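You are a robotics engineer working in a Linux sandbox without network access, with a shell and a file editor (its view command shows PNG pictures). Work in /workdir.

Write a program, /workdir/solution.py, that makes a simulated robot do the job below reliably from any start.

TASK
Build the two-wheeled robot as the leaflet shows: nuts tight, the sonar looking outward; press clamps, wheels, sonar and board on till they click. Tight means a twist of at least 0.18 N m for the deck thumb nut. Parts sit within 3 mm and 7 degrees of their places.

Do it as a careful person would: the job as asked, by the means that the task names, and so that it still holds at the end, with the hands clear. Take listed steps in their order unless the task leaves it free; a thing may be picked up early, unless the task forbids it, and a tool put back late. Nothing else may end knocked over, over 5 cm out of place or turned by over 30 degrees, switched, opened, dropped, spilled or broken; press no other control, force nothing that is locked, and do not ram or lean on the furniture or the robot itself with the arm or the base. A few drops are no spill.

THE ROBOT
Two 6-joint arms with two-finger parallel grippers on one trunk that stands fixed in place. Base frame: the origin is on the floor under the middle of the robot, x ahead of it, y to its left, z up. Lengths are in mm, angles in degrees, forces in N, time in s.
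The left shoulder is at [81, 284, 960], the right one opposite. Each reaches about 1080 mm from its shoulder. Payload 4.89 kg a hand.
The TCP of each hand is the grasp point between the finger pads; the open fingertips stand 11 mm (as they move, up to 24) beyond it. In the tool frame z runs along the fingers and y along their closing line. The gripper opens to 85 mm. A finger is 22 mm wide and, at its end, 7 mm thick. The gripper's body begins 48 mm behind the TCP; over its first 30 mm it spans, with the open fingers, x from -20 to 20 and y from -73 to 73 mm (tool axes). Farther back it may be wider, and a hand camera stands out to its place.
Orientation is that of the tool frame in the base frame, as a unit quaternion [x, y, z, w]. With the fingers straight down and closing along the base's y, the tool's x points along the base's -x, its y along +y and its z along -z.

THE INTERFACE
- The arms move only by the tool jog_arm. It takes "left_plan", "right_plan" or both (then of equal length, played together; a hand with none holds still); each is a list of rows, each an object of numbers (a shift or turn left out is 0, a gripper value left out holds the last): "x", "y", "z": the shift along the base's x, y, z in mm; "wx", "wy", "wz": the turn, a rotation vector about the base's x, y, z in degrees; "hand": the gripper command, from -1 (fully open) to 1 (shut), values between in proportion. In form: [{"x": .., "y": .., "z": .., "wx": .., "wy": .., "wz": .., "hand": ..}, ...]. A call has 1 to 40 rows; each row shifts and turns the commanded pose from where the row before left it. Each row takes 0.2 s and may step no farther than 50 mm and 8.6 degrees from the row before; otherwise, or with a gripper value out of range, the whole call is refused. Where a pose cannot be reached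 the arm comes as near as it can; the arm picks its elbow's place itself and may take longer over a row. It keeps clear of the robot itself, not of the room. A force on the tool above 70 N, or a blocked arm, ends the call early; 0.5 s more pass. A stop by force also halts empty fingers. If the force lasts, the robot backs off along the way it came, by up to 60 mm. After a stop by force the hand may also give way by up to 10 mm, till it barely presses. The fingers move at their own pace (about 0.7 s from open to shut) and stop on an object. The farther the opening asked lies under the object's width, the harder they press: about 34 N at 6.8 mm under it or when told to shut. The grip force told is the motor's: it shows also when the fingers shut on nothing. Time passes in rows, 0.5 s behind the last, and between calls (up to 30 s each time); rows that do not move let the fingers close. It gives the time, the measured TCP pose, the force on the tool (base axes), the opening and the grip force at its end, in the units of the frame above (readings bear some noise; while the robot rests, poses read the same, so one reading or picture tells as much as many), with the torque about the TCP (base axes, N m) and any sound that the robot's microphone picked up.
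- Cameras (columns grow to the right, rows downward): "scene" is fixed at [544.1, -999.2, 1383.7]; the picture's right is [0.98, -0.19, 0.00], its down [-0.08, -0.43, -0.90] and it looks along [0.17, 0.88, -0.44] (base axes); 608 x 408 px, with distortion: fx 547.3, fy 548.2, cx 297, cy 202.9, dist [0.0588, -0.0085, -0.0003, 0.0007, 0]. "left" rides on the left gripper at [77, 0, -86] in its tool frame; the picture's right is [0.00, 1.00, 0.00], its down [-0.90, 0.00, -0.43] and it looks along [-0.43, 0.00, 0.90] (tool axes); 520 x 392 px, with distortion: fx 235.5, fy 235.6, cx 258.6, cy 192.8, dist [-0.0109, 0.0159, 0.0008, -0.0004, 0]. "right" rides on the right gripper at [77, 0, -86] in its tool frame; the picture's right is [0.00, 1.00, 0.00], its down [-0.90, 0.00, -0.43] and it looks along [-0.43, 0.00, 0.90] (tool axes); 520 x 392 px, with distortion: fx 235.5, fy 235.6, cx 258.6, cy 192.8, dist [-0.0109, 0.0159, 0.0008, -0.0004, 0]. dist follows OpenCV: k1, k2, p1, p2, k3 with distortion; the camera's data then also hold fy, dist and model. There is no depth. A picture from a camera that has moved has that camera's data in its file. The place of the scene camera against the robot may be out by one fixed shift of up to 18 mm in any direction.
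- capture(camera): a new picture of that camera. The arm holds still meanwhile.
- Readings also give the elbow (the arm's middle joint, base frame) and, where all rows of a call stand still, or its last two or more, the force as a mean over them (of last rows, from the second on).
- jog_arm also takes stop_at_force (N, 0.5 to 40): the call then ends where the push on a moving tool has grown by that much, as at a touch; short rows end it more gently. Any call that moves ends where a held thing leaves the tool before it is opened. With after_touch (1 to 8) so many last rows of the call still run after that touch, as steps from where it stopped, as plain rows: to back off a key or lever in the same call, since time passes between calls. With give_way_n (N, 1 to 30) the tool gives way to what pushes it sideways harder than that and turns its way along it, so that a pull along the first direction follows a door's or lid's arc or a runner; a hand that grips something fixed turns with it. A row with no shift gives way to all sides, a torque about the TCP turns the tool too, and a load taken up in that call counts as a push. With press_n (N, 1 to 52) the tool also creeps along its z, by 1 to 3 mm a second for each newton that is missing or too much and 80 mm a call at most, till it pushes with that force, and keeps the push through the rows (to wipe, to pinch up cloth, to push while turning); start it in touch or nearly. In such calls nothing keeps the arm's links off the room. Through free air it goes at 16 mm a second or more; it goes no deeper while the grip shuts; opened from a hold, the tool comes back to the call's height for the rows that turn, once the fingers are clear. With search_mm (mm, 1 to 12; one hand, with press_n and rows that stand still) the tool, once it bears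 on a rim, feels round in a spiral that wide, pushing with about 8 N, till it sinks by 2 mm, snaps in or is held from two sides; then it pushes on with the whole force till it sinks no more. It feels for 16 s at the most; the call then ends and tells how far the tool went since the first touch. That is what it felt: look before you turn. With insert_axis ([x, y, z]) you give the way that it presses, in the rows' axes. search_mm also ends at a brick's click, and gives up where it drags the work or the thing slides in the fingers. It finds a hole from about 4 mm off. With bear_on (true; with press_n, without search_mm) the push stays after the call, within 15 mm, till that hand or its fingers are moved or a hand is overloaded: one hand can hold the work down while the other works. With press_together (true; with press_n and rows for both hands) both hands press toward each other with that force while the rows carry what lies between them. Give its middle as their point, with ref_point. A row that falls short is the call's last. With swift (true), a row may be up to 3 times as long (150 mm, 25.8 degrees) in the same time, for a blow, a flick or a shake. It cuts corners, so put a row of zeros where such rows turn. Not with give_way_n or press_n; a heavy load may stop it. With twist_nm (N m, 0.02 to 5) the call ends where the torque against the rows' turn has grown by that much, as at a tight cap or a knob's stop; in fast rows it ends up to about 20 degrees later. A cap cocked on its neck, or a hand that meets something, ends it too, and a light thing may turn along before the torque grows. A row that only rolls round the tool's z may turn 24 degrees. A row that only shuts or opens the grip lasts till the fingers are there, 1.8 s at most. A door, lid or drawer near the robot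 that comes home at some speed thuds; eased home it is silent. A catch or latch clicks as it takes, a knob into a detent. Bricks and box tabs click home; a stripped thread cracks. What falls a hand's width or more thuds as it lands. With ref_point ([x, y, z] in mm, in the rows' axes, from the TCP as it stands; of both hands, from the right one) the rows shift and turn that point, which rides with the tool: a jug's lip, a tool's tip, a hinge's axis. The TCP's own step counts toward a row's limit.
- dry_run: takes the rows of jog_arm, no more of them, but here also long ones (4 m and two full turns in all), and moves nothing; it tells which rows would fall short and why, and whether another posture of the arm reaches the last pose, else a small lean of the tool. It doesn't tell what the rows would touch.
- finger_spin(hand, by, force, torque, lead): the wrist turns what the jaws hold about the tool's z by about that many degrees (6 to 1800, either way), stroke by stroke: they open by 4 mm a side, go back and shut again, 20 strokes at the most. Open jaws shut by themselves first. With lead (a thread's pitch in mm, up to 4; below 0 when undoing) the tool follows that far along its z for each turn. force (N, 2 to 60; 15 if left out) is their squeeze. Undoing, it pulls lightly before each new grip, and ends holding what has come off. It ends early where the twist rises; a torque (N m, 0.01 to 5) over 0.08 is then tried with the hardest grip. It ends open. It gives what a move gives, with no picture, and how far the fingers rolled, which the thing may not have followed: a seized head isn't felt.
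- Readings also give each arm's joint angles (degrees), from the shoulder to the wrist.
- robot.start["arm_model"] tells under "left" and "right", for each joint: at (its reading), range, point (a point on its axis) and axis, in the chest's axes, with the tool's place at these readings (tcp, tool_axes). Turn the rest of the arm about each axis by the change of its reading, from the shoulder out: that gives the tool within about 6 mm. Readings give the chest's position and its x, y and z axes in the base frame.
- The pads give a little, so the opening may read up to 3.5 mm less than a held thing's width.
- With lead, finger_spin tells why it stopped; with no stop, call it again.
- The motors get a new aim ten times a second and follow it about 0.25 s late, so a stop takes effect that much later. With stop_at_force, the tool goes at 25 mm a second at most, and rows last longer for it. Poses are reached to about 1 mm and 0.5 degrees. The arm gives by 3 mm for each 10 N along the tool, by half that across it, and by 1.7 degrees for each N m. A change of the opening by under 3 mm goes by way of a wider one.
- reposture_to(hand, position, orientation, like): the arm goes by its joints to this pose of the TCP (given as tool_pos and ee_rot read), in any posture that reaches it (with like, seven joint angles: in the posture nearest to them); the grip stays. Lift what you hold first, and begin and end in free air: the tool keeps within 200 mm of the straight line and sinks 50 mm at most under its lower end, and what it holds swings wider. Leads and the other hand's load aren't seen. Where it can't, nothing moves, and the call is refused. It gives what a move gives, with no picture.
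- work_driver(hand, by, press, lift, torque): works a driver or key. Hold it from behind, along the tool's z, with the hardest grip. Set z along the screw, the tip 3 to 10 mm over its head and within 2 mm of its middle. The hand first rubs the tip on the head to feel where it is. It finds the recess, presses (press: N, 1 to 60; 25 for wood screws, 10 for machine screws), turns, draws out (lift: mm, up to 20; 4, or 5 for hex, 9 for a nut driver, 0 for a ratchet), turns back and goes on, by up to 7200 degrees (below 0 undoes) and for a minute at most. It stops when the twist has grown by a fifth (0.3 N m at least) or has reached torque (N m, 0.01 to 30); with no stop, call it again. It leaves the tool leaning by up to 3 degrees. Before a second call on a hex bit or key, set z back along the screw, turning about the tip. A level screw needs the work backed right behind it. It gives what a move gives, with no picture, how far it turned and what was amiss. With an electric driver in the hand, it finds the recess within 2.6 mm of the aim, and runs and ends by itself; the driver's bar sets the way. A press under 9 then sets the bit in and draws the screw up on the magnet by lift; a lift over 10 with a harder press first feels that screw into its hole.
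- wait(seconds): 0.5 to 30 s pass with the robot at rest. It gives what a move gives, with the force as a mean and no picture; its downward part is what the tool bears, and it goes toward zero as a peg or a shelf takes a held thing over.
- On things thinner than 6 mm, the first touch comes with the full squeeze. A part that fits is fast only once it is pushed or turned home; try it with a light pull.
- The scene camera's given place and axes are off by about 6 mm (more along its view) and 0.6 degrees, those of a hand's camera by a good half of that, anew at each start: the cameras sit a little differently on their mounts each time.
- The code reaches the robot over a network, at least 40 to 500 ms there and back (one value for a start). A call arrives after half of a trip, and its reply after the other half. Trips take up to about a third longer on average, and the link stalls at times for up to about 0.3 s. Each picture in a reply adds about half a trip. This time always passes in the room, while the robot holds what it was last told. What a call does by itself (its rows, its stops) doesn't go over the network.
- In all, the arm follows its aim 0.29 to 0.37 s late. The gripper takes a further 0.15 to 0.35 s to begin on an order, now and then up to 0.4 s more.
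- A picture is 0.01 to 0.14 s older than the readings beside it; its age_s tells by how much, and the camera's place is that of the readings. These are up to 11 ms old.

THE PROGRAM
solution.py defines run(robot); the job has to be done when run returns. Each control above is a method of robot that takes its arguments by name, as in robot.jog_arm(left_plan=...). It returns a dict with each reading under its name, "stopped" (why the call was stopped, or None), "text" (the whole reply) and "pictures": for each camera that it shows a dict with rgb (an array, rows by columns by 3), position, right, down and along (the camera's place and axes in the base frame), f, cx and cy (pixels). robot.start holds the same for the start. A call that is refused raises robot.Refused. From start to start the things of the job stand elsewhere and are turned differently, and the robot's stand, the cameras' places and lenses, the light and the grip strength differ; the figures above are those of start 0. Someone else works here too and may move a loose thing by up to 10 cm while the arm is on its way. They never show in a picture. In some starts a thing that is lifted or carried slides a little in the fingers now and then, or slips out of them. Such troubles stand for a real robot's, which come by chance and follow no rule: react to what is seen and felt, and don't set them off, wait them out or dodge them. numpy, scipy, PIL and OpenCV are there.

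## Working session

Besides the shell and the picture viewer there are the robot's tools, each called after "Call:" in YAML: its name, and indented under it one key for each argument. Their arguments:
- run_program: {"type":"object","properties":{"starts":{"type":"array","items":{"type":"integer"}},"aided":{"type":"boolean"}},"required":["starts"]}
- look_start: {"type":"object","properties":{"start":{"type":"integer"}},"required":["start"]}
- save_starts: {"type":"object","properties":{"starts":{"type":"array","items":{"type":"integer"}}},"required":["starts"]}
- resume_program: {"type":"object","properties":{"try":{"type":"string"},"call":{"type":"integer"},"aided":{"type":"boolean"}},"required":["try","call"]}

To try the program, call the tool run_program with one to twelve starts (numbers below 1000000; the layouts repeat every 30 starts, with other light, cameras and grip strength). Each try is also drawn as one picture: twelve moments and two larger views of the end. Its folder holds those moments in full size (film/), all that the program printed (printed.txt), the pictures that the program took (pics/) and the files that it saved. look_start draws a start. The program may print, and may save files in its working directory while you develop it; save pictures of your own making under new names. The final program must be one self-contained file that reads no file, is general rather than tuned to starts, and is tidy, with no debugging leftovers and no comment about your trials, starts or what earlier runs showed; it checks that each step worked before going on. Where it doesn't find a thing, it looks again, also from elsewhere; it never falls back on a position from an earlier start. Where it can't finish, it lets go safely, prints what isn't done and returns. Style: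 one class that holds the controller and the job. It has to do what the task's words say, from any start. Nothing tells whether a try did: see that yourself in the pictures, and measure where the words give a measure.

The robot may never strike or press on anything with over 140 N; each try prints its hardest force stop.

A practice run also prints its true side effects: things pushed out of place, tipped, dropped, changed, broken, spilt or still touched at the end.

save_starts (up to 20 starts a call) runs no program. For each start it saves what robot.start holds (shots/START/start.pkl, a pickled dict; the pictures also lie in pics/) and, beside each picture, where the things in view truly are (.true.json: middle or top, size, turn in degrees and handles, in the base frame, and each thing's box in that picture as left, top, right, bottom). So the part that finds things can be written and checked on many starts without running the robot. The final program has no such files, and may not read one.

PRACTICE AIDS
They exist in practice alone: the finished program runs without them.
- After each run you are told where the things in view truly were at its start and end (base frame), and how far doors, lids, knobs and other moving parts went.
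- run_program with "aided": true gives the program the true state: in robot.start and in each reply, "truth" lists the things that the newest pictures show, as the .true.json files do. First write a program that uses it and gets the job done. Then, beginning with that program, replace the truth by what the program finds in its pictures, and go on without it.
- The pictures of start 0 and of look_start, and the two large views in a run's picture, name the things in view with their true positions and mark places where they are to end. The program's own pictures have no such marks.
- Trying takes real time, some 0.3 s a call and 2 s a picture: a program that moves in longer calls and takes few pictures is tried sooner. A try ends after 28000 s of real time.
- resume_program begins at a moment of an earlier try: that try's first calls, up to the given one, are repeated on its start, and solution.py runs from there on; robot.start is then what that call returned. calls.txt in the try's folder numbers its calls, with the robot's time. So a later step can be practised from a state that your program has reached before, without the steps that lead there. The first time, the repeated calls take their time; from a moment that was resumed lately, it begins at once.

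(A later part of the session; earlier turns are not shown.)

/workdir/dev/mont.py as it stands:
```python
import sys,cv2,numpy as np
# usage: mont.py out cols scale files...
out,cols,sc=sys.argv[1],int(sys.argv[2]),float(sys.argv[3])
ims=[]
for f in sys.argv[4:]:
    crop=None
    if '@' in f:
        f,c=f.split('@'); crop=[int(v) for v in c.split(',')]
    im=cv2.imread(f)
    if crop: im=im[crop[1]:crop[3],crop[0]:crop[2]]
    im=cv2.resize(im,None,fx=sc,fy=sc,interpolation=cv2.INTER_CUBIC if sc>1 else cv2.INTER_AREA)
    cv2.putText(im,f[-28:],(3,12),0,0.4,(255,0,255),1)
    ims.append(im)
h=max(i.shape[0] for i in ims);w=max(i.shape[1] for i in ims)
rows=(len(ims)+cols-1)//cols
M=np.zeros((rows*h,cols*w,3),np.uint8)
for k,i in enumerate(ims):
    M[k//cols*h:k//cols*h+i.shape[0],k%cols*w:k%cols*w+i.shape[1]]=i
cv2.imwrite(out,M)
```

View /tmp/m.png

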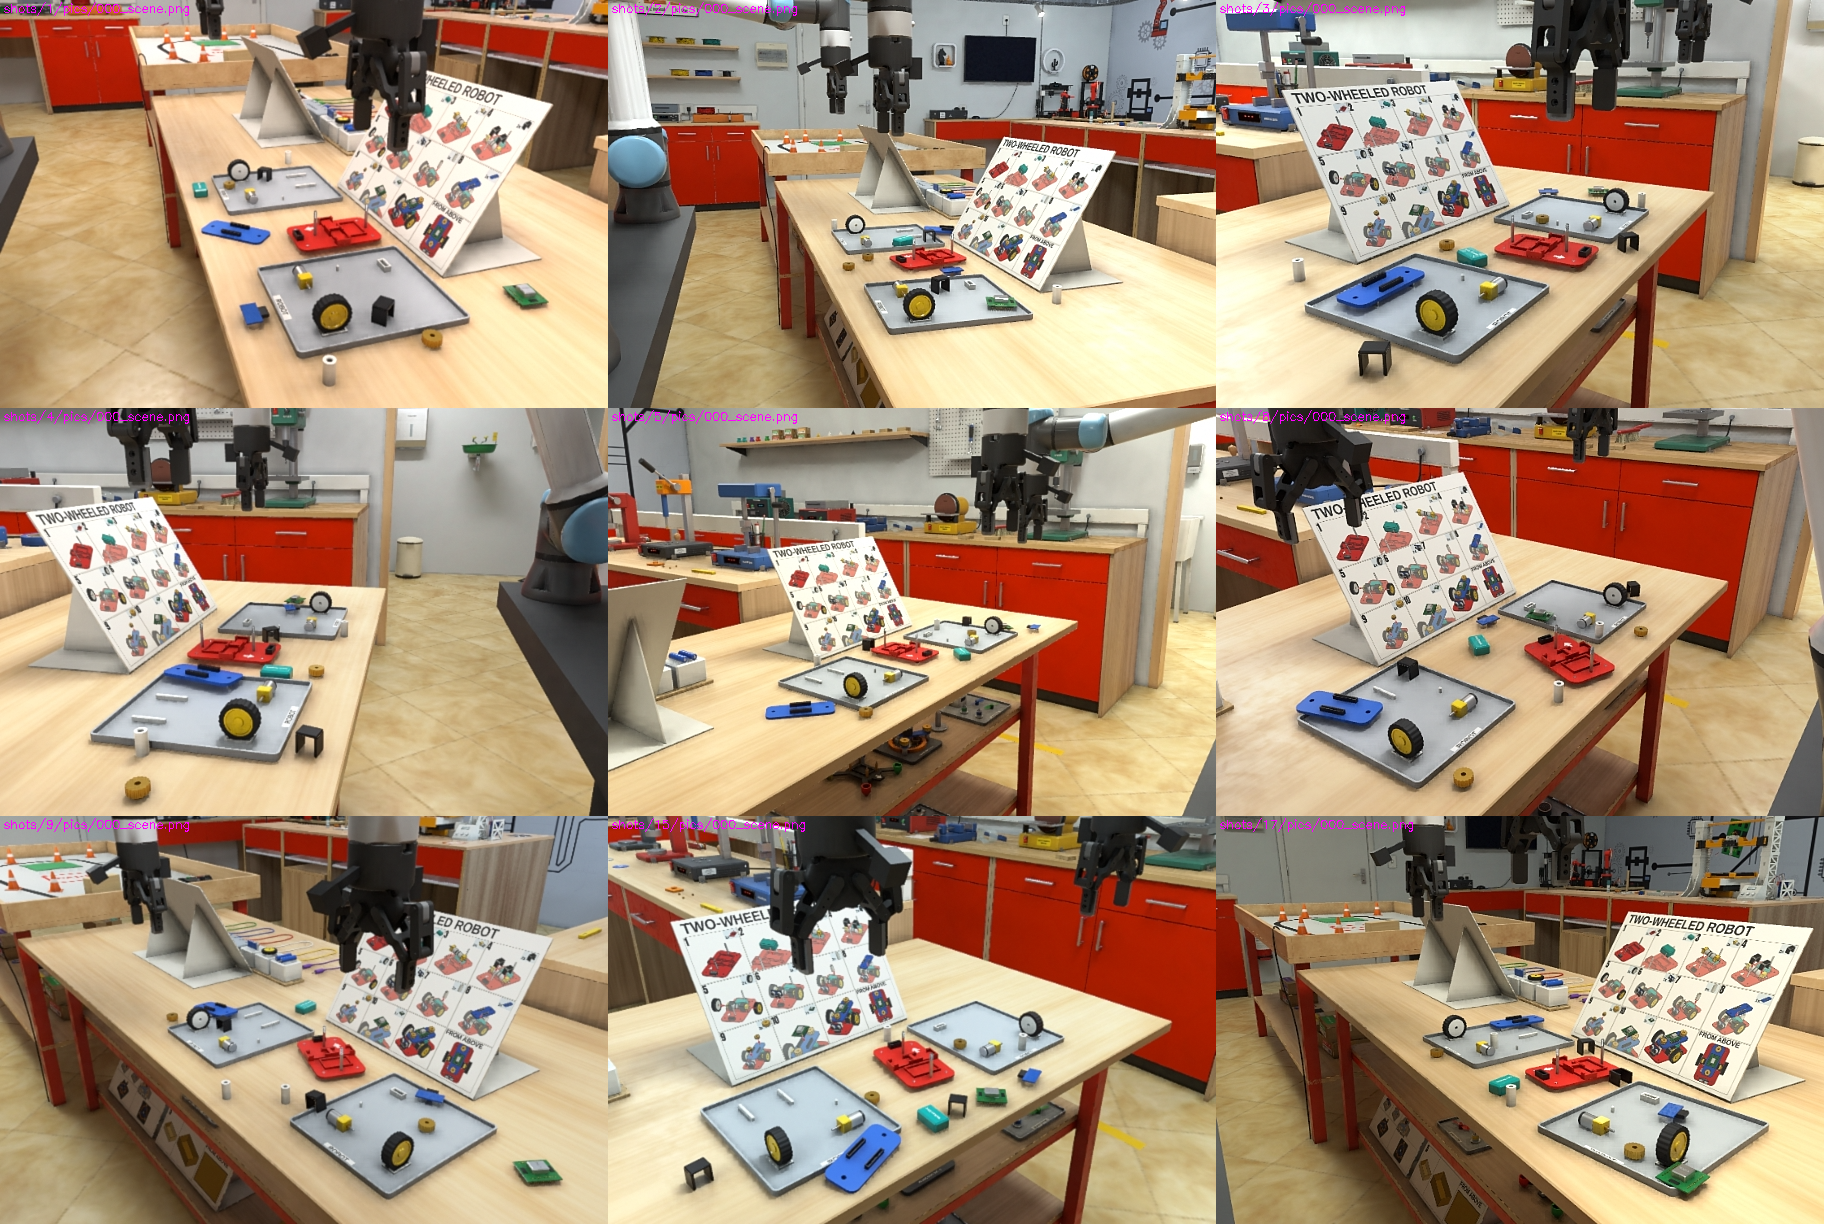

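```bash
cd /workdir; cat > dev/geo.py <<'E'
import numpy as np, cv2, json, pickle
def loadcam(f):
    c=json.load(open(f.replace('.png','.json')))
    for k in ('position','right','down','along','dist'): c[k]=np.array(c[k],float)
    c['rgb']=cv2.imread(f)[:,:,::-1].copy()
    return c
def ray(c,uv):
    uv=np.array(uv,float).reshape(-1,1,2)
    K=np.array([[c['f'],0,c['cx']],[0,c['fy'],c['cy']],[0,0,1]])
    n=cv2.undistortPoints(uv,K,np.array(c['dist'],float)).reshape(-1,2)
    return n[:,:1]*c['right']+n[:,1:]*c['down']+c['along']
def hit(c,uv,z):
    r=ray(c,uv); t=(z-c['position'][2])/r[:,2]
    return c['position']+r*t[:,None]
def proj(c,P):
    P=np.array(P,float).reshape(-1,3)-c['position']
    x=P@c['right']/(P@c['along']); y=P@c['down']/(P@c['along'])
    k1,k2,p1,p2,k3=c['dist']; r2=x*x+y*y; g=1+k1*r2+k2*r2**2+k3*r2**3
    xd=x*g+2*p1*x*y+p2*(r2+2*x*x); yd=y*g+p1*(r2+2*y*y)+2*p2*x*y
    return np.c_[c['f']*xd+c['cx'],c['fy']*yd+c['cy']]
def tri(obs):
    A=np.zeros((3,3));b=np.zeros(3)
    for c,uv in obs:
        r=ray(c,uv)[0]; r/=np.linalg.norm(r); M=np.eye(3)-np.outer(r,r); A+=M;b+=M@c['position']
    return np.linalg.solve(A,b)
E
python3 -c "
import sys;sys.path.insert(0,'dev')
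from geo import *
c=loadcam('shots/1/pics/000_scene.png')
print(hit(c,[[443,275],[341,195]],740))
r=ray(c,[551,104])[0]; p=hit(c,[[443,275]],740)[0]; t=(p[1]-c['position'][1])/r[1]; print(c['position']+t*r)
c=loadcam('shots/4/pics/000_scene.png')
print(hit(c,[[128,262],[217,205]],740))
r=ray(c,[27,104])[0]; p=hit(c,[[128,262]],740)[0]; t=(p[1]-c['position'][1])/r[1]; print(c['position']+t*r)
"; cat shots/1/pics/000_left.true.json | head -c 600
```

```text
[[ 839.5380867  -302.0603143   740.        ]
 [ 813.72073757   52.32425357  740.        ]]
[ 981.7391947  -302.0603143   997.36109007]
[[ 839.75194586   56.67588984  740.        ]
 [ 828.35463946 -313.36442004  740.        ]]
[992.01624574  56.67588984 997.23876276]
{"time_s": 0.0, "things": [{"name": "robot chassis", "centre": [729.0, -119.0, 770.0], "size": [98.0, 158.0, 60.0], "yaw": -90.0, "tilt": 0, "foot_top_z": [740.0, 800.0], "box": [141, 176, 199, 242]}, {"name": "drive motor", "centre": [625.0, 98.0, 754.0], "size": [20.0, 20.0, 57.0], "yaw": -96.0, "tilt": 90, "foot_top_z": [744.0, 764.0], "box": [263, 158, 293, 171]}, {"name": "deck pillar", "centre": [774.0, 314.0, 756.0], "size": [16.0, 16.0, 32.0], "yaw": 65.0, "tilt": 0, "foot_top_z": [740.0, 772.0], "box": [368, 224, 382, 239]}, {"name": "drive motor", "centre": [625.0, -258.0, 754.0], "s
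```

```bash
cd /workdir; cat > dev/base.py <<'E'
import numpy as np, cv2, pickle
from scipy.spatial.transform import Rotation as Rot

DOWN = np.array([[-1., 0, 0], [0, 1, 0], [0, 0, -1]])
def rz(a): return Rot.from_euler('z', a, degrees=True).as_matrix()
def ry(a): return Rot.from_euler('y', a, degrees=True).as_matrix()
def rx(a): return Rot.from_euler('x', a, degrees=True).as_matrix()
CAM = np.array([77., 0, -86]); ALONG = np.array([-0.4309, 0, 0.9024])

class Dev:
    def __init__(s, robot):
        s.r = robot; s.last = robot.start; s.st = dict(robot.start); s.n = 0
    def upd(s, r):
        s.last = r; s.st.update(r); return r
    def pos(s, h): return np.array(s.st[h + '_tool_pos'], float)
    def rot(s, h): return Rot.from_quat(s.st[h + '_ee_rot']).as_matrix()
    def rows(s, p0, R0, p, R, step=45, ang=8, hand=None):
        d = np.array(p, float) - p0; w = np.degrees(Rot.from_matrix(R @ R0.T).as_rotvec())
        n = int(max(1, np.ceil(np.linalg.norm(d) / step), np.ceil(np.linalg.norm(w) / ang)))
        row = dict(zip(('x', 'y', 'z', 'wx', 'wy', 'wz'), map(float, np.r_[d, w] / n)))
        if hand is not None: row['hand'] = hand
        return [dict(row) for _ in range(n)]
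    def go(s, h, p=None, R=None, hand=None, step=45, ang=8, **kw):
        p = s.pos(h) if p is None else p; R = s.rot(h) if R is None else R
        rows = s.rows(s.pos(h), s.rot(h), p, R, step, ang, hand)
        for i in range(0, len(rows), 40):
            r = s.upd(s.r.jog_arm(**{h + '_plan': rows[i:i + 40]}, **kw))
            if r['stopped']: print('STOP', r['stopped']); break
        return r
    def show(s, h, tag=''):
        e = Rot.from_matrix(s.rot(h) @ DOWN.T).as_euler('xyz', degrees=True)
        print(tag, 't', s.st['t'], h, s.pos(h), np.round(e, 1), 'F', s.st[h + '_ft_force'], 'T', s.st[h + '_wrist_torque'], 'w', s.st[h + '_width'], s.st[h + '_finger_force'], s.last.get('stopped'))
    def snap(s, cam, name):
        r = s.r.capture(camera=cam); p = r['pictures'][cam]
        cv2.imwrite(name + '.png', np.ascontiguousarray(p['rgb'][:, :, ::-1]))
        d = {k: (np.array(v).tolist()) for k, v in p.items() if k != 'rgb'}
        if cam != 'scene': d['tcp'] = s.pos(cam).tolist(); d['R'] = s.rot(cam).tolist()
        if 'truth' in r: d['truth'] = r['truth']
        import json; json.dump(d, open(name + '.json', 'w'))
        return r
    def look(s, h, target, R, dist):
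        cam = np.array(target, float) - R @ ALONG * dist
        return s.go(h, cam - R @ CAM, R)
E
cat dev/base.py > solution.py; cat >> solution.py <<'E'

def run(robot):
    d = Dev(robot)
    r = d.go('right', [600, -450, 1100]); print(r['text']); print(r.keys(), r['pictures'].keys())
    R = ry(-20) @ DOWN
    o = np.array([825., 55, 740]); up = np.array([.5, 0, .866]); 
    d.look('left', o + up * 130 + [0, -180, 0], R, 300); r = d.snap('left', 'all'); print(r['text'])
    for i, v in enumerate((235, 150, 70)):
        for j, u in enumerate((45, 135, 225, 315)):
            d.look('left', o + up * (v+10) + [0, -u, 0], R, 150)
            d.show('left')
            d.snap('left', f'l{i}{j}')
E
```

```text
(no output)
```

Call:
run_program:
  starts: [1]
  aided: true

```text
start 1: the program ran to its end; ended at 18 s after 27 calls; force stops 0; side effects: none; picture: runs/004_start1/film.png
truly, at the start (base frame, mm): robot chassis middle [729.0, -119.0, 770.0], turned -90.0 degrees; drive motor middle [625.0, 98.0, 754.0], turned -96.0 degrees; deck pillar middle [774.0, 314.0, 756.0], turned 65.0 degrees; drive motor middle [625.0, -258.0, 754.0], turned -87.0 degrees; deck pillar middle [588.0, -461.0, 756.0], turned 126.0 degrees; battery pack middle [528.0, 171.0, 750.0], turned 88.0 degrees; top deck middle [563.0, -44.0, 746.0], turned 48.0 degrees; motor clamp middle [684.0, 205.0, 758.0], turned -134.0 degrees; motor clamp middle [700.0, -375.0, 758.0], turned 130.0 degrees; drive wheel middle [625.0, 215.0, 770.0], turned 72.0 degrees; drive wheel middle [625.0, -375.0, 770.0], turned 69.0 degrees; deck thumb nut middle [594.0, 175.0, 751.0], turned 90.0 degrees; deck thumb nut middle [739.0, -437.0, 747.0], turned -155.0 degrees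; control board middle [923.0, -387.0, 749.0], turned -6.0 degrees; sonar head middle [534.0, -318.0, 747.0], turned -90.0 degrees; second robot tray middle [690.0, -305.0, 747.0], turned -90.0 degrees
truly, at the end (base frame, mm): robot chassis middle [729.0, -119.0, 770.0], turned -90.0 degrees; drive motor middle [625.0, 98.0, 754.0], turned -96.0 degrees; deck pillar middle [774.0, 314.0, 756.0], turned 65.0 degrees; drive motor middle [625.0, -258.0, 754.0], turned -87.0 degrees; deck pillar middle [588.0, -461.0, 756.0], turned 126.0 degrees; battery pack middle [528.0, 171.0, 750.0], turned 88.0 degrees; top deck middle [563.0, -44.0, 746.0], turned 48.0 degrees; motor clamp middle [684.0, 205.0, 758.0], turned -134.0 degrees; motor clamp middle [700.0, -375.0, 758.0], turned 130.0 degrees; drive wheel middle [625.0, 215.0, 770.0], turned 72.0 degrees; drive wheel middle [625.0, -375.0, 770.0], turned 69.0 degrees; deck thumb nut middle [594.0, 175.0, 751.0], turned 90.0 degrees; deck thumb nut middle [739.0, -437.0, 747.0], turned -155.0 degrees; control board middle [923.0, -387.0, 749.0], turned -6.0 degrees; sonar head middle [534.0, -318.0, 747.0], turned -90.0 degrees; robot leaflet middle [931.0, -90.0, 873.0], turned -89.0 degrees
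 [0.0, 1.0, 0.0, 0.0]
left_ft_force: [0.6, -0.2, -0.1]
left_wrist_torque: [-0.05, -0.01, 0.03]
left_width: 85.3
left_finger_force: 0.0
left_joint angles: [22.9, 14.5, 0.0, 81.2, 95.7, 90.0, 22.9]
left_elbow: [151.7, 373.1, 1369.3]
right_tool_pos: [599.0, -448.1, 1099.8]
right_ee_rot: [0.0, 1.0, 0.0, 0.002]
right_ft_force: [0.3, 0.3, 0.5]
right_wrist_torque: [0.05, -0.01, -0.01]
right_width: 85.1
right_finger_force: 0.1
right_joint angles: [-17.4, 4.3, 0.0, 91.9, 96.5, 89.9, -17.4]
right_elbow: [94.2, -423.6, 1384.3]
right joints allow a turn about the tool's z of: [190.0, -150.0]
chest position: [-0.2, -0.1, 959.9]
chest axes: [[1.0, -0.0001, 0.0], [0.0001, 1.0, 0.0001], [0.0, -0.0001, 1.0]]
dict_keys(['stopped', 'text', 't', 'left_tool_pos', 'left_ee_rot', 'left_ft_force', 'left_wrist_torque', 'left_width', 'left_finger_force', 'left_joint angles', 'left_elbow', 'right_tool_pos', 'right_ee_rot', 'right_ft_force', 'right_wrist_torque', 'right_width', 'right_finger_force', 'right_joint angles', 'right_elbow', "right joints allow a turn about the tool's z of", 'chest position', 'chest axes', 'truth', 'pictures']) dict_keys([])
taken
 t 5.1 left [ 9.2490e+02 -2.0000e-01  1.0012e+03] [ -0.1 -20.2   0. ] F [0.8, -0.4, -0.7] T [-0.02, 0.02, -0.01] w 85.3 0.3 None
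 t 6.1 left [ 925.    -2.4 1001.3] [ -0.2 -20.5   0. ] F [0.4, -0.1, 0.6] T [-0.02, 0.0, -0.02] w 85.3 0.0 None
 t 7.1 left [ 923.2   -6.3 1001.5] [ -0.2 -20.6   0. ] F [0.3, -0.6, 0.2] T [0.01, 0.0, 0.02] w 85.3 0.0 None
 t 8.0 left [ 923.3   -9.3 1000.4] [ -0.2 -21.    0. ] F [0.3, 0.1, -0.1] T [0.0, -0.02, 0.01] w 85.3 0.1 None
 t 9.3 left [900.8  12.1 930.2] [ -0.5 -19.8   0.1] F [-0.2, 0.0, 0.6] T [-0.01, 0.03, 0.01] w 85.3 0.1 None
 t 10.7 left [897.1 -79.9 929.4] [  0.1 -20.   -0. ] F [-0.4, -0.3, 0.4] T [0.02, -0.02, 0.04] w 85.3 0.2 None
 t 11.6 left [897.4 -80.  930. ] [  0.1 -20.1  -0. ] F [-0.5, 0.0, -1.1] T [0.02, 0.01, 0.0] w 85.3 0.0 None
 t 12.6 left [896.  -83.7 928.8] [  0.  -20.3   0. ] F [-0.7, 0.7, -0.4] T [-0.04, 0.0, -0.01] w 85.3 0.0 None
 t 14.1 left [862.1  12.6 862. ] [ -0.1 -20.3   0. ] F [0.4, 0.1, -0.2] T [-0.01, -0.05, -0.01] w 85.3 0.1 None
 t 15.5 left [858.9 -81.9 857.6] [  0.2 -20.   -0. ] F [-0.3, -0.3, 0.2] T [-0.03, 0.06, -0.03] w 85.3 0.0 None
 t 16.9 left [ 859.  -151.5  860.5] [  0.1 -20.   -0. ] F [0.2, -0.2, 0.0] T [0.01, 0.0, -0.04] w 85.3 0.0 None
 t 17.8 left [ 858.  -153.8  860.1] [ -0.4 -19.9   0.2] F [0.2, -0.3, 0.8] T [-0.02, 0.01, 0.01] w 85.3 0.1 None
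```

```bash
cd /workdir; ls runs/004_start1 runs/004_start1/*/; cat runs/004_start1/calls.txt | head -40; cd runs/004_start1; python3 ../../dev/mont.py /tmp/m.png 2 2 all.png l00.png l10.png l11.png
```

```text
runs/004_start1:
all.json
all.png
calls.txt
film
film.png
l00.json
l00.png
l01.json
l01.png
l02.json
l02.png
l03.json
l03.png
l10.json
l10.png
l11.json
l11.png
l12.json
l12.png
l13.json
l13.png
l20.json
l20.png
l21.json
l21.png
l22.json
l22.png
l23.json
l23.png
pics
printed.txt
solution.py

runs/004_start1/film/:
00_0s.png
01_0s.png
02_5s.png
03_5s.png
04_5s.png
05_11s.png
06_11s.png
07_17s.png
08_17s.png
09_17s.png
10_18s.png
11_18s.png

runs/004_start1/pics/:
000_left.json
000_left.png
000_right.json
000_right.png
000_scene.json
000_scene.png
003_left.json
003_left.png
006_left.json
006_left.png
008_left.json
008_left.png
010_left.json
010_left.png
012_left.json
012_left.png
014_left.json
014_left.png
017_left.json
017_left.png
019_left.json
019_left.png
021_left.json
021_left.png
023_left.json
023_left.png
025_left.json
025_left.png
028_left.json
028_left.png
030_left.json
030_left.png
1 1.3 s jog_arm
2 3.4 s jog_arm
3 3.4 s capture
4 5.1 s jog_arm
5 5.2 s capture
6 6.1 s jog_arm
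7 6.1 s capture
8 7.1 s jog_arm
9 7.1 s capture
10 8.0 s jog_arm
11 8.1 s capture
12 9.3 s jog_arm
13 9.3 s capture
14 10.7 s jog_arm
15 10.7 s capture
16 11.6 s jog_arm
17 11.7 s capture
18 12.6 s jog_arm
19 12.6 s capture
20 14.1 s jog_arm
21 14.2 s capture
22 15.5 s jog_arm
23 15.5 s capture
24 16.9 s jog_arm
25 16.9 s capture
26 17.8 s jog_arm
27 17.9 s capture
```

View /tmp/m.png

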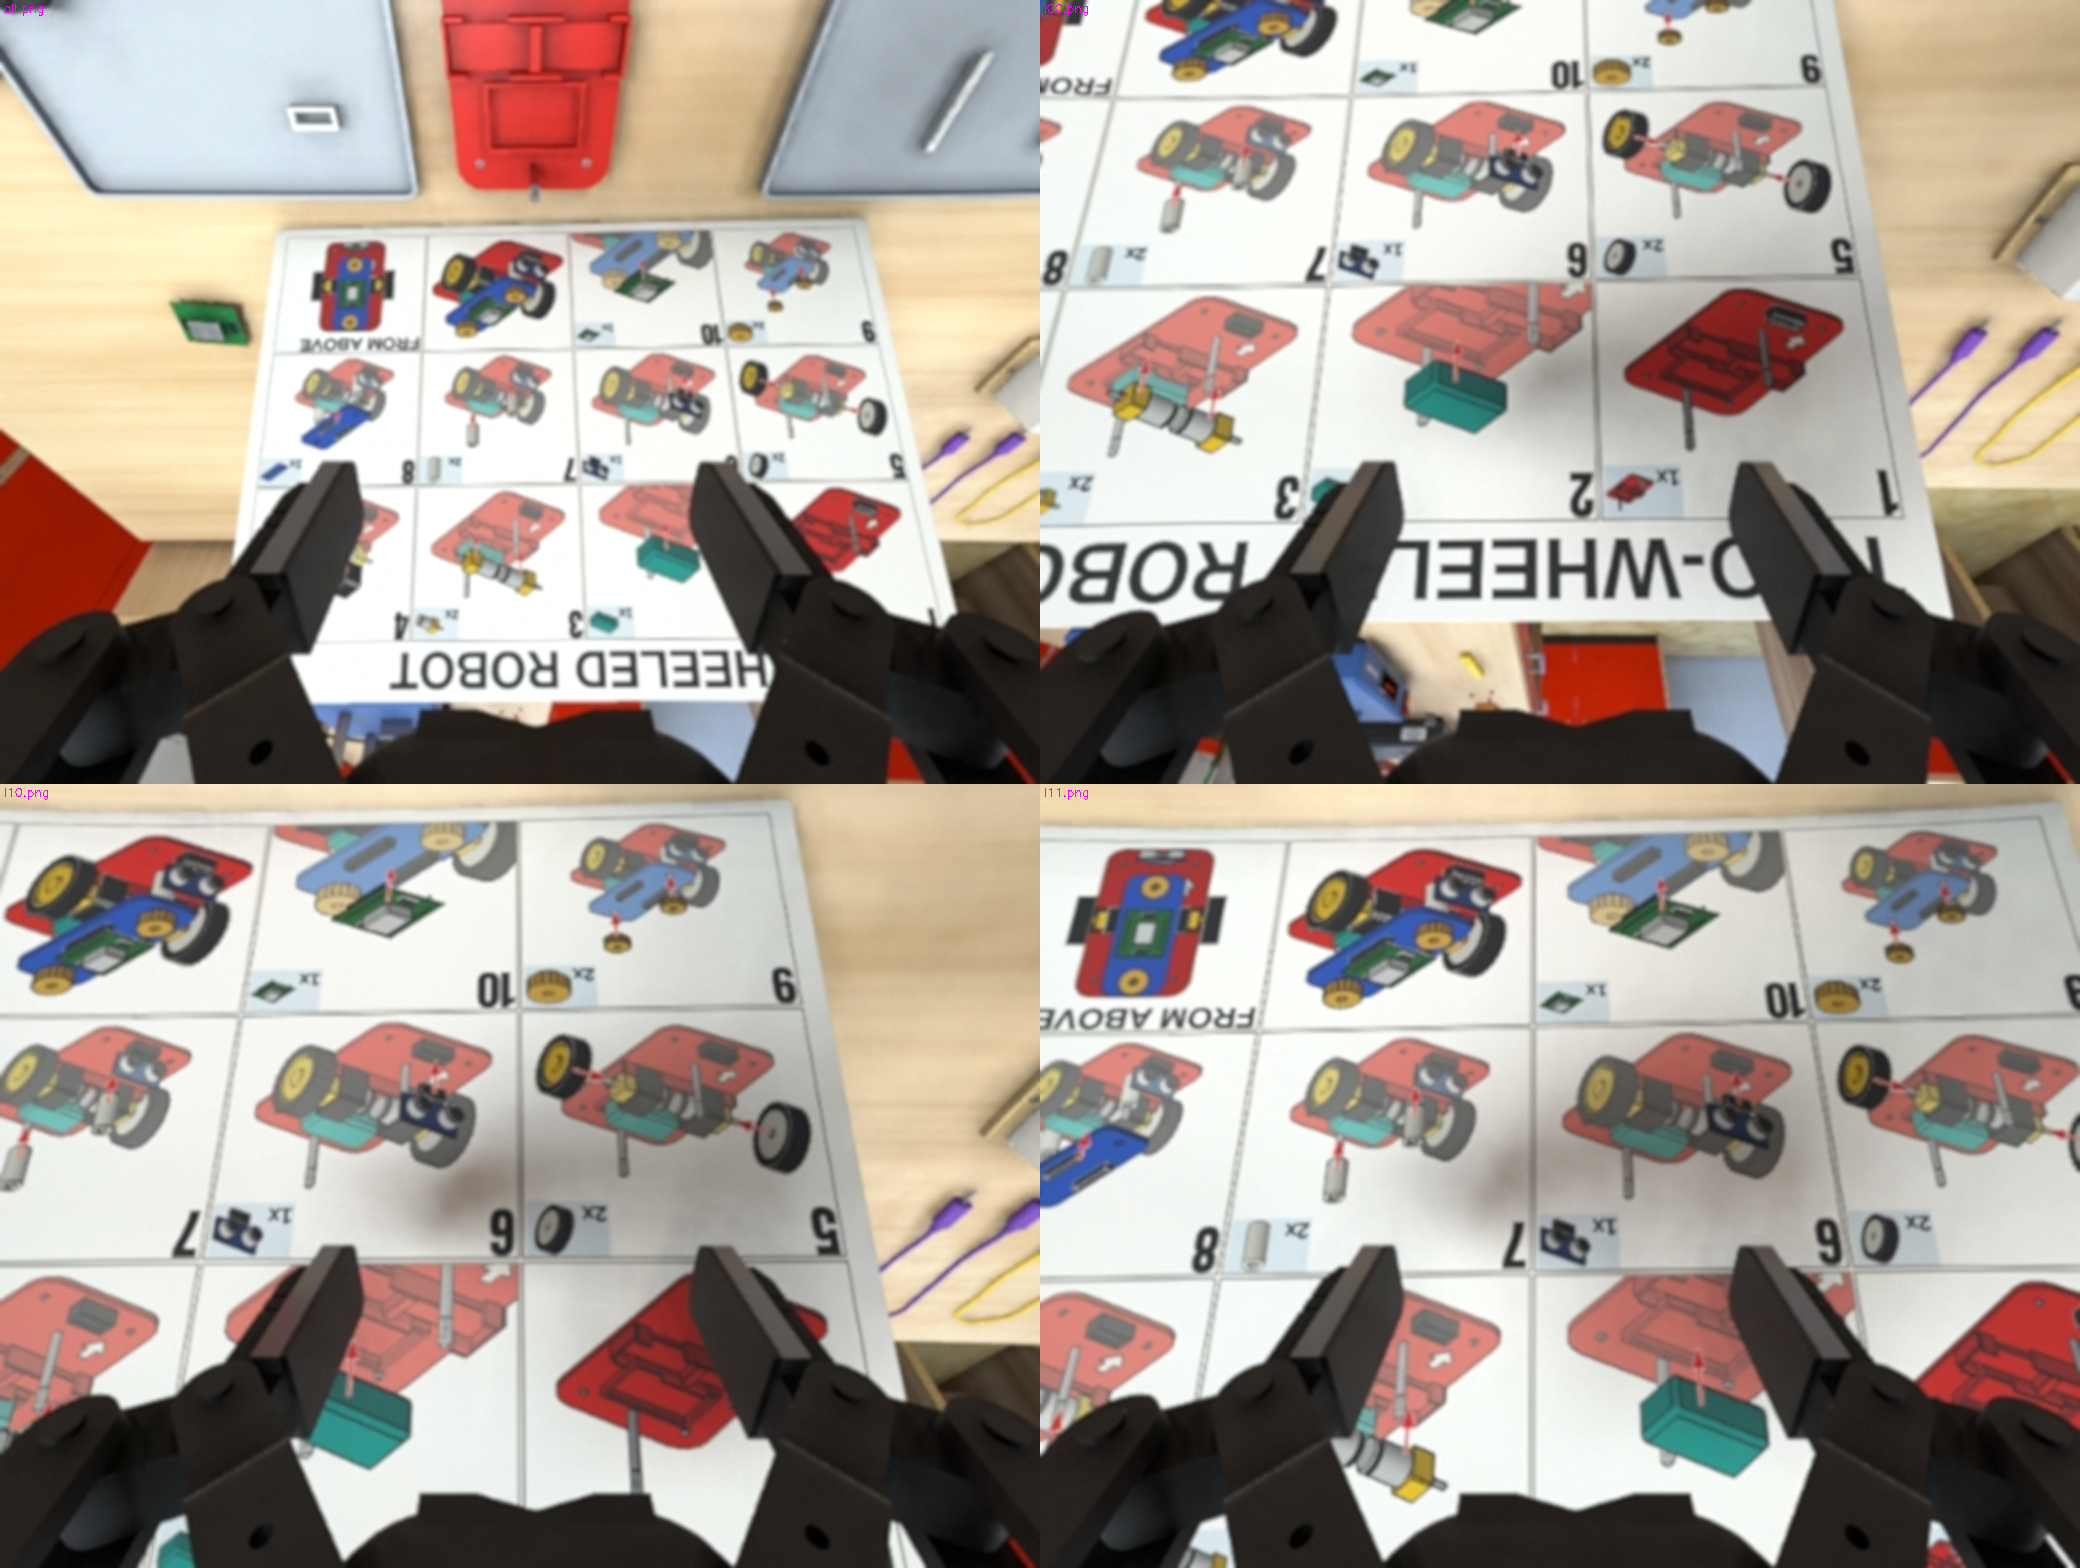

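```bash
cd /workdir; python3 - <<'E'
import cv2,numpy as np,json
for s in range(30):
    o=[]
    for c in ('left','right','scene'):
        im=cv2.imread(f'shots/{s}/pics/000_{c}.png'); g=cv2.cvtColor(im,cv2.COLOR_BGR2GRAY).astype(float)
        gx=np.hypot(cv2.Sobel(g,-1,1,0),cv2.Sobel(g,-1,0,1)); l=abs(cv2.Laplacian(g,-1))
        m=gx>np.percentile(gx,98)
        j=json.load(open(f'shots/{s}/pics/000_{c}.json'))
        o.append(f"{c} sh {l[m].mean()/gx[m].mean():.3f} noise {np.median(l):.0f} mean {g.mean():.0f} f {j['f']} {im.shape[:2]}")
    print(s,*o,sep=' | ')
print(json.load(open('runs/004_start1/all.json'))['truth'])
E
```

```text
0 | left sh 0.108 noise 3 mean 136 f 235.5 (392, 520) | right sh 0.096 noise 3 mean 160 f 235.5 (392, 520) | scene sh 0.164 noise 4 mean 157 f 547.3 (408, 608)
1 | left sh 0.061 noise 3 mean 150 f 235.5 (392, 520) | right sh 0.107 noise 3 mean 155 f 235.5 (392, 520) | scene sh 0.100 noise 4 mean 161 f 518.0 (408, 608)
2 | left sh 0.114 noise 3 mean 146 f 235.5 (392, 520) | right sh 0.069 noise 3 mean 169 f 235.5 (392, 520) | scene sh 0.185 noise 4 mean 151 f 547.3 (408, 608)
3 | left sh 0.081 noise 3 mean 133 f 235.5 (392, 520) | right sh 0.124 noise 3 mean 135 f 235.5 (392, 520) | scene sh 0.182 noise 4 mean 155 f 547.3 (408, 608)
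4 | left sh 0.152 noise 3 mean 157 f 235.5 (392, 520) | right sh 0.104 noise 3 mean 167 f 235.5 (392, 520) | scene sh 0.129 noise 3 mean 157 f 520.0 (408, 608)
5 | left sh 0.102 noise 3 mean 162 f 235.5 (392, 520) | right sh 0.156 noise 2 mean 204 f 235.5 (392, 520) | scene sh 0.150 noise 4 mean 150 f 547.3 (408, 608)
6 | left sh 0.159 noise 3 mean 163 f 235.5 (392, 520) | right sh 0.104 noise 3 mean 170 f 235.5 (392, 520) | scene sh 0.130 noise 4 mean 142 f 539.8 (408, 608)
7 | left sh 0.085 noise 3 mean 136 f 235.5 (392, 520) | right sh 0.126 noise 3 mean 174 f 235.5 (392, 520) | scene sh 0.110 noise 4 mean 140 f 547.3 (408, 608)
8 | left sh 0.061 noise 3 mean 145 f 235.5 (392, 520) | right sh 0.102 noise 3 mean 141 f 235.5 (392, 520) | scene sh 0.201 noise 4 mean 138 f 544.8 (408, 608)
9 | left sh 0.073 noise 3 mean 142 f 235.5 (392, 520) | right sh 0.181 noise 3 mean 170 f 235.5 (392, 520) | scene sh 0.108 noise 4 mean 139 f 535.6 (408, 608)
10 | left sh 0.063 noise 3 mean 136 f 235.5 (392, 520) | right sh 0.072 noise 3 mean 140 f 235.5 (392, 520) | scene sh 0.184 noise 5 mean 152 f 547.3 (408, 608)
11 | left sh 0.075 noise 3 mean 160 f 235.5 (392, 520) | right sh 0.120 noise 3 mean 143 f 235.5 (392, 520) | scene sh 0.150 noise 4 mean 138 f 547.3 (408, 608)
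12 | left sh 0.066 noise 3 mean 117 f 235.5 (392, 520) | right sh 0.209 noise 3 mean 140 f 235.5 (392, 520) | scene sh 0.106 noise 4 mean 139 f 538.6 (408, 608)
13 | left sh 0.073 noise 3 mean 178 f 235.5 (392, 520) | right sh 0.072 noise 3 mean 144 f 235.5 (392, 520) | scene sh 0.176 noise 5 mean 145 f 493.6 (408, 608)
14 | left sh 0.067 noise 3 mean 154 f 235.5 (392, 520) | right sh 0.102 noise 3 mean 179 f 235.5 (392, 520) | scene sh 0.143 noise 4 mean 164 f 547.3 (408, 608)
15 | left sh 0.062 noise 3 mean 187 f 235.5 (392, 520) | right sh 0.129 noise 3 mean 168 f 235.5 (392, 520) | scene sh 0.114 noise 4 mean 140 f 547.3 (408, 608)
16 | left sh 0.118 noise 3 mean 132 f 235.5 (392, 520) | right sh 0.111 noise 3 mean 166 f 235.5 (392, 520) | scene sh 0.182 noise 4 mean 112 f 547.3 (408, 608)
17 | left sh 0.110 noise 3 mean 115 f 235.5 (392, 520) | right sh 0.121 noise 3 mean 135 f 235.5 (392, 520) | scene sh 0.200 noise 5 mean 132 f 547.3 (408, 608)
18 | left sh 0.117 noise 3 mean 153 f 235.5 (392, 520) | right sh 0.125 noise 3 mean 166 f 235.5 (392, 520) | scene sh 0.179 noise 4 mean 148 f 547.3 (408, 608)
19 | left sh 0.172 noise 3 mean 166 f 235.5 (392, 520) | right sh 0.131 noise 3 mean 158 f 235.5 (392, 520) | scene sh 0.173 noise 4 mean 142 f 466.3 (408, 608)
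20 | left sh 0.171 noise 3 mean 141 f 235.5 (392, 520) | right sh 0.121 noise 3 mean 128 f 235.5 (392, 520) | scene sh 0.150 noise 4 mean 122 f 547.3 (408, 608)
21 | left sh 0.163 noise 3 mean 140 f 235.5 (392, 520) | right sh 0.123 noise 3 mean 155 f 235.5 (392, 520) | scene sh 0.185 noise 4 mean 147 f 547.3 (408, 608)
22 | left sh 0.108 noise 3 mean 144 f 235.5 (392, 520) | right sh 0.125 noise 2 mean 195 f 235.5 (392, 520) | scene sh 0.181 noise 5 mean 138 f 547.3 (408, 608)
23 | left sh 0.119 noise 3 mean 141 f 235.5 (392, 520) | right sh 0.174 noise 3 mean 147 f 235.5 (392, 520) | scene sh 0.140 noise 4 mean 148 f 509.3 (408, 608)
24 | left sh 0.107 noise 3 mean 159 f 235.5 (392, 520) | right sh 0.075 noise 3 mean 132 f 235.5 (392, 520) | scene sh 0.132 noise 4 mean 132 f 547.3 (408, 608)
25 | left sh 0.124 noise 3 mean 143 f 235.5 (392, 520) | right sh 0.201 noise 3 mean 161 f 235.5 (392, 520) | scene sh 0.101 noise 3 mean 154 f 495.7 (408, 608)
26 | left sh 0.152 noise 3 mean 143 f 235.5 (392, 520) | right sh 0.133 noise 3 mean 150 f 235.5 (392, 520) | scene sh 0.121 noise 4 mean 146 f 547.3 (408, 608)
27 | left sh 0.103 noise 3 mean 170 f 235.5 (392, 520) | right sh 0.083 noise 3 mean 166 f 235.5 (392, 520) | scene sh 0.183 noise 4 mean 160 f 469.4 (408, 608)
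28 | left sh 0.107 noise 3 mean 146 f 235.5 (392, 520) | right sh 0.127 noise 2 mean 191 f 235.5 (392, 520) | scene sh 0.145 noise 4 mean 158 f 495.0 (408, 608)
29 | left sh 0.113 noise 3 mean 163 f 235.5 (392, 520) | right sh 0.122 noise 3 mean 187 f 235.5 (392, 520) | scene sh 0.182 noise 5 mean 129 f 525.4 (408, 608)
[{'name': 'robot chassis', 'centre': [729.0, -119.0, 770.0], 'size': [98.0, 158.0, 60.0], 'yaw': -90.0, 'tilt': 0, 'foot_top_z': [740.0, 800.0]}, {'name': 'drive motor', 'centre': [625.0, 98.0, 754.0], 'size': [20.0, 20.0, 57.0], 'yaw': -96.0, 'tilt': 90, 'foot_top_z': [744.0, 764.0]}, {'name': 'deck pillar', 'centre': [774.0, 314.0, 756.0], 'size': [16.0, 16.0, 32.0], 'yaw': 65.0, 'tilt': 0, 'foot_top_z': [740.0, 772.0]}, {'name': 'drive motor', 'centre': [625.0, -258.0, 754.0], 'size': [20.0, 20.0, 57.0], 'yaw': -87.0, 'tilt': 90, 'foot_top_z': [744.0, 764.0]}, {'name': 'deck pillar', 'centre': [588.0, -461.0, 756.0], 'size': [16.0, 16.0, 32.0], 'yaw': 126.0, 'tilt': 0, 'foot_top_z': [740.0, 772.0]}, {'name': 'battery pack', 'centre': [528.0, 171.0, 750.0], 'size': [50.0, 30.0, 20.0], 'yaw': 88.0, 'tilt': 0, 'foot_top_z': [740.0, 760.0]}, {'name': 'top deck', 'centre': [563.0, -44.0, 746.0], 'size': [54.0, 128.0, 12.0], 'yaw': 48.0, 'tilt': 0, 'foot_top_z': [740.0, 752.0]}, {'name': 'motor clamp', 'centre': [684.0, 205.0, 758.0], 'size': [22.0, 28.0, 29.0], 'yaw': -134.0, 'tilt': 0, 'foot_top_z': [744.0, 773.0]}, {'name': 'motor clamp', 'centre': [700.0, -375.0, 758.0], 'size': [22.0, 28.0, 29.0], 'yaw': 130.0, 'tilt': 0, 'foot_top_z': [744.0, 773.0]}, {'name': 'drive wheel', 'centre': [625.0, 215.0, 770.0], 'size': [52.0, 52.0, 16.0], 'yaw': 72.0, 'tilt': 90, 'foot_top_z': [744.0, 796.0]}, {'name': 'drive wheel', 'centre': [625.0, -375.0, 770.0], 'size':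 [52.0, 52.0, 16.0], 'yaw': 69.0, 'tilt': 90, 'foot_top_z': [744.0, 796.0]}, {'name': 'deck thumb nut', 'centre': [594.0, 175.0, 751.0], 'size': [26.0, 26.0, 14.0], 'yaw': 90.0, 'tilt': 0, 'foot_top_z': [744.0, 758.0]}, {'name': 'deck thumb nut', 'centre': [739.0, -437.0, 747.0], 'size': [26.0, 26.0, 14.0], 'yaw': -155.0, 'tilt': 0, 'foot_top_z': [740.0, 754.0]}, {'name': 'control board', 'centre': [923.0, -387.0, 749.0], 'size': [42.0, 50.0, 19.0], 'yaw': -6.0, 'tilt': 0, 'foot_top_z': [740.0, 759.0]}, {'name': 'sonar head', 'centre': [534.0, -318.0, 747.0], 'size': [46.0, 14.0, 35.0], 'yaw': -90.0, 'tilt': 90, 'foot_top_z': [740.0, 754.0]}, {'name': 'robot leaflet', 'centre': [931.0, -90.0, 873.0], 'size': [420.0, 193.0, 265.0], 'yaw': -89.0, 'tilt': 0, 'foot_top_z': [740.0, 1005.0]}]
```

```bash
cd /workdir; cat dev/base.py > solution.py; cat >> solution.py <<'E'

def run(robot):
    d = Dev(robot)
    R = ry(-38) @ DOWN
    d.go('right', [550, -500, 1100])
    d.look('left', [900, -100, 870], R, 330); r = d.snap('left', 'all')
    L = [t for t in r['truth'] if 'leaflet' in t['name']]; print(L)
    c = np.array(L[0]['centre']) if L else np.array([931., -130, 873])
    o = np.array([c[0] - 101, c[1] + 210, 740]); up = np.array([.5, 0, .866])
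    for h, us in (('left', (58, 158)), ('right', (258, 358))):
        if h == 'right':
            d.go('left', [600, 100, 1000]); d.go('left', [550, 400, 1050], DOWN)
            d.look('right', [900, -200, 870], R, 300)
        for i, v in enumerate((225, 140, 55)):
            for u in us:
                d.look(h, o + up * (v + 8) + [0, -u, 0], R, 140)
                d.show(h)
                d.snap(h, f'l{i}{u//100}')
E
```

```text
(no output)
```

Call:
run_program:
  starts: [4]
  aided: true

```text
start 4: the program ran to its end; ended at 45 s after 30 calls; force stops 0; side effects: none; picture: runs/005_start4/film.png
truly, at the start (base frame, mm): robot chassis middle [683.0, -76.0, 770.0], turned -90.0 degrees; drive motor middle [575.0, 99.0, 754.0], turned -91.0 degrees; deck pillar middle [682.0, 269.0, 756.0], turned -57.0 degrees; drive motor middle [575.0, -258.0, 754.0], turned -87.0 degrees; deck pillar middle [500.0, -229.0, 756.0], turned 109.0 degrees; battery pack middle [580.0, 16.0, 750.0], turned -179.0 degrees; top deck middle [692.0, 54.0, 758.0], turned 76.0 degrees; motor clamp middle [484.0, 221.0, 754.0], turned 77.0 degrees; motor clamp middle [639.0, -166.0, 754.0], turned 131.0 degrees; drive wheel middle [575.0, 215.0, 770.0], turned 70.0 degrees; drive wheel middle [575.0, -375.0, 770.0], turned 69.0 degrees; deck thumb nut middle [646.0, 344.0, 747.0], turned -166.0 degrees; deck thumb nut middle [519.0, -15.0, 747.0], turned 131.0 degrees; control board middle [656.0, -465.0, 749.0], turned -8.0 degrees; sonar head middle [642.0, -369.0, 751.0], turned 112.0 degrees; second robot tray middle [640.0, -305.0, 747.0], turned -90.0 degrees
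truly, at the end (base frame, mm): robot chassis middle [683.0, -76.0, 770.0], turned -90.0 degrees; drive motor middle [575.0, 99.0, 754.0], turned -91.0 degrees; deck pillar middle [682.0, 269.0, 756.0], turned -57.0 degrees; drive motor middle [575.0, -258.0, 754.0], turned -87.0 degrees; deck pillar middle [500.0, -229.0, 756.0], turned 109.0 degrees; battery pack middle [580.0, 16.0, 750.0], turned -179.0 degrees; top deck middle [692.0, 54.0, 758.0], turned 76.0 degrees; motor clamp middle [484.0, 221.0, 754.0], turned 77.0 degrees; motor clamp middle [639.0, -166.0, 754.0], turned 131.0 degrees; drive wheel middle [575.0, 215.0, 770.0], turned 70.0 degrees; drive wheel middle [575.0, -375.0, 770.0], turned 69.0 degrees; deck thumb nut middle [646.0, 344.0, 747.0], turned -166.0 degrees; deck thumb nut middle [519.0, -15.0, 747.0], turned 131.0 degrees; control board middle [656.0, -465.0, 749.0], turned -8.0 degrees; sonar head middle [642.0, -369.0, 751.0], turned 112.0 degrees; robot leaflet middle [923.0, -162.0, 873.0], turned -89.0 degrees
[{'name': 'robot leaflet', 'centre': [923.0, -162.0, 873.0], 'size': [420.0, 193.0, 265.0], 'yaw': -89.0, 'tilt': 0, 'foot_top_z': [740.0, 1005.0]}]
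 t 8.8 left [928.  -10.2 982.3] [  0.2 -38.3  -0.3] F [0.2, 1.1, 0.4] T [0.02, -0.01, -0.01] w 84.9 0.1 None
 t 12.2 left [ 926.9 -108.7  983. ] [ -0.1 -38.1   0. ] F [-0.7, 0.3, -0.4] T [0.02, -0.02, 0.01] w 84.9 0.1 None
 t 14.6 left [885.1 -10.  912. ] [ -0.1 -38.2   0. ] F [-0.1, -0.3, -0.7] T [0.0, 0.03, 0.02] w 84.9 0.1 None
 t 16.8 left [ 882.8 -111.   906.8] [  0.1 -37.8   0.1] F [0.0, -0.8, -0.4] T [0.01, 0.0, 0.01] w 84.9 0.2 None
 t 19.1 left [841.8 -10.3 839. ] [ -0.1 -38.1   0. ] F [-1.4, 0.1, 0.3] T [-0.06, 0.0, -0.01] w 84.9 0.0 None
 t 21.3 left [ 841.6 -108.8  834.8] [  0.1 -37.8   0.1] F [-0.7, -0.4, 0.5] T [0.01, -0.04, 0.05] w 84.9 0.0 None
 t 31.9 right [ 929.3 -206.9  986.1] [  0.  -38.3   0.2] F [0.4, -0.5, 0.2] T [-0.03, -0.01, 0.01] w 85.3 0.1 None
 t 34.1 right [ 925.3 -311.3  982.3] [ -0.  -38.3   0.4] F [0.3, -0.6, -0.1] T [0.01, -0.02, 0.0] w 85.3 0.1 None
 t 36.4 right [ 882.6 -208.4  909.8] [  0.3 -37.9  -0.6] F [0.0, 0.8, 0.0] T [-0.01, 0.01, -0.01] w 85.3 0.0 None
 t 38.6 right [ 884.9 -312.   911.6] [  0.2 -37.8   0. ] F [-0.3, 0.2, 0.3] T [-0.03, -0.01, -0.01] w 85.3 0.0 None
 t 40.9 right [ 841.5 -209.6  837. ] [ -0.5 -38.1   0.3] F [-0.5, -0.1, -0.7] T [0.0, 0.02, -0.02] w 85.3 0.0 None
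 t 44.0 right [ 842.9 -310.6  838.8] [  0.2 -37.9  -0.2] F [0.8, -0.3, 0.5] T [0.0, 0.0, 0.01] w 85.3 0.0 None
```

```bash
cd /workdir; cat > /tmp/a.py <<'E'
import sys;sys.path.insert(0,'dev')
from geo import *
o=np.array([923-101,-162+210,740.]);up=np.array([.5,0,.866])
for name,(ii,vs) in {'A':((0,),(225,)),'B':((1,),(140,)),'C':((2,),(55,))}.items():
    T=[]
    for j,u in enumerate((58,158,258,358)):
        c=loadcam(f'runs/005_start4/l{ii[0]}{j}.png')
        U,V=np.meshgrid(np.linspace(u-58,u+58,928),np.linspace(vs[0]+52,vs[0]-40,736))
        P=o+V[...,None]*up+U[...,None]*np.array([0,-1,0])
        uv=proj(c,P).reshape(*U.shape,2).astype(np.float32)
        T.append(cv2.remap(c['rgb'][:,:,::-1],uv[...,0],uv[...,1],cv2.INTER_CUBIC))
    cv2.imwrite(f'/tmp/leaf{name}.png',np.vstack([np.hstack(T[:2]),np.hstack(T[2:])]))
E
python3 /tmp/a.py
```

```text
(no output)
```

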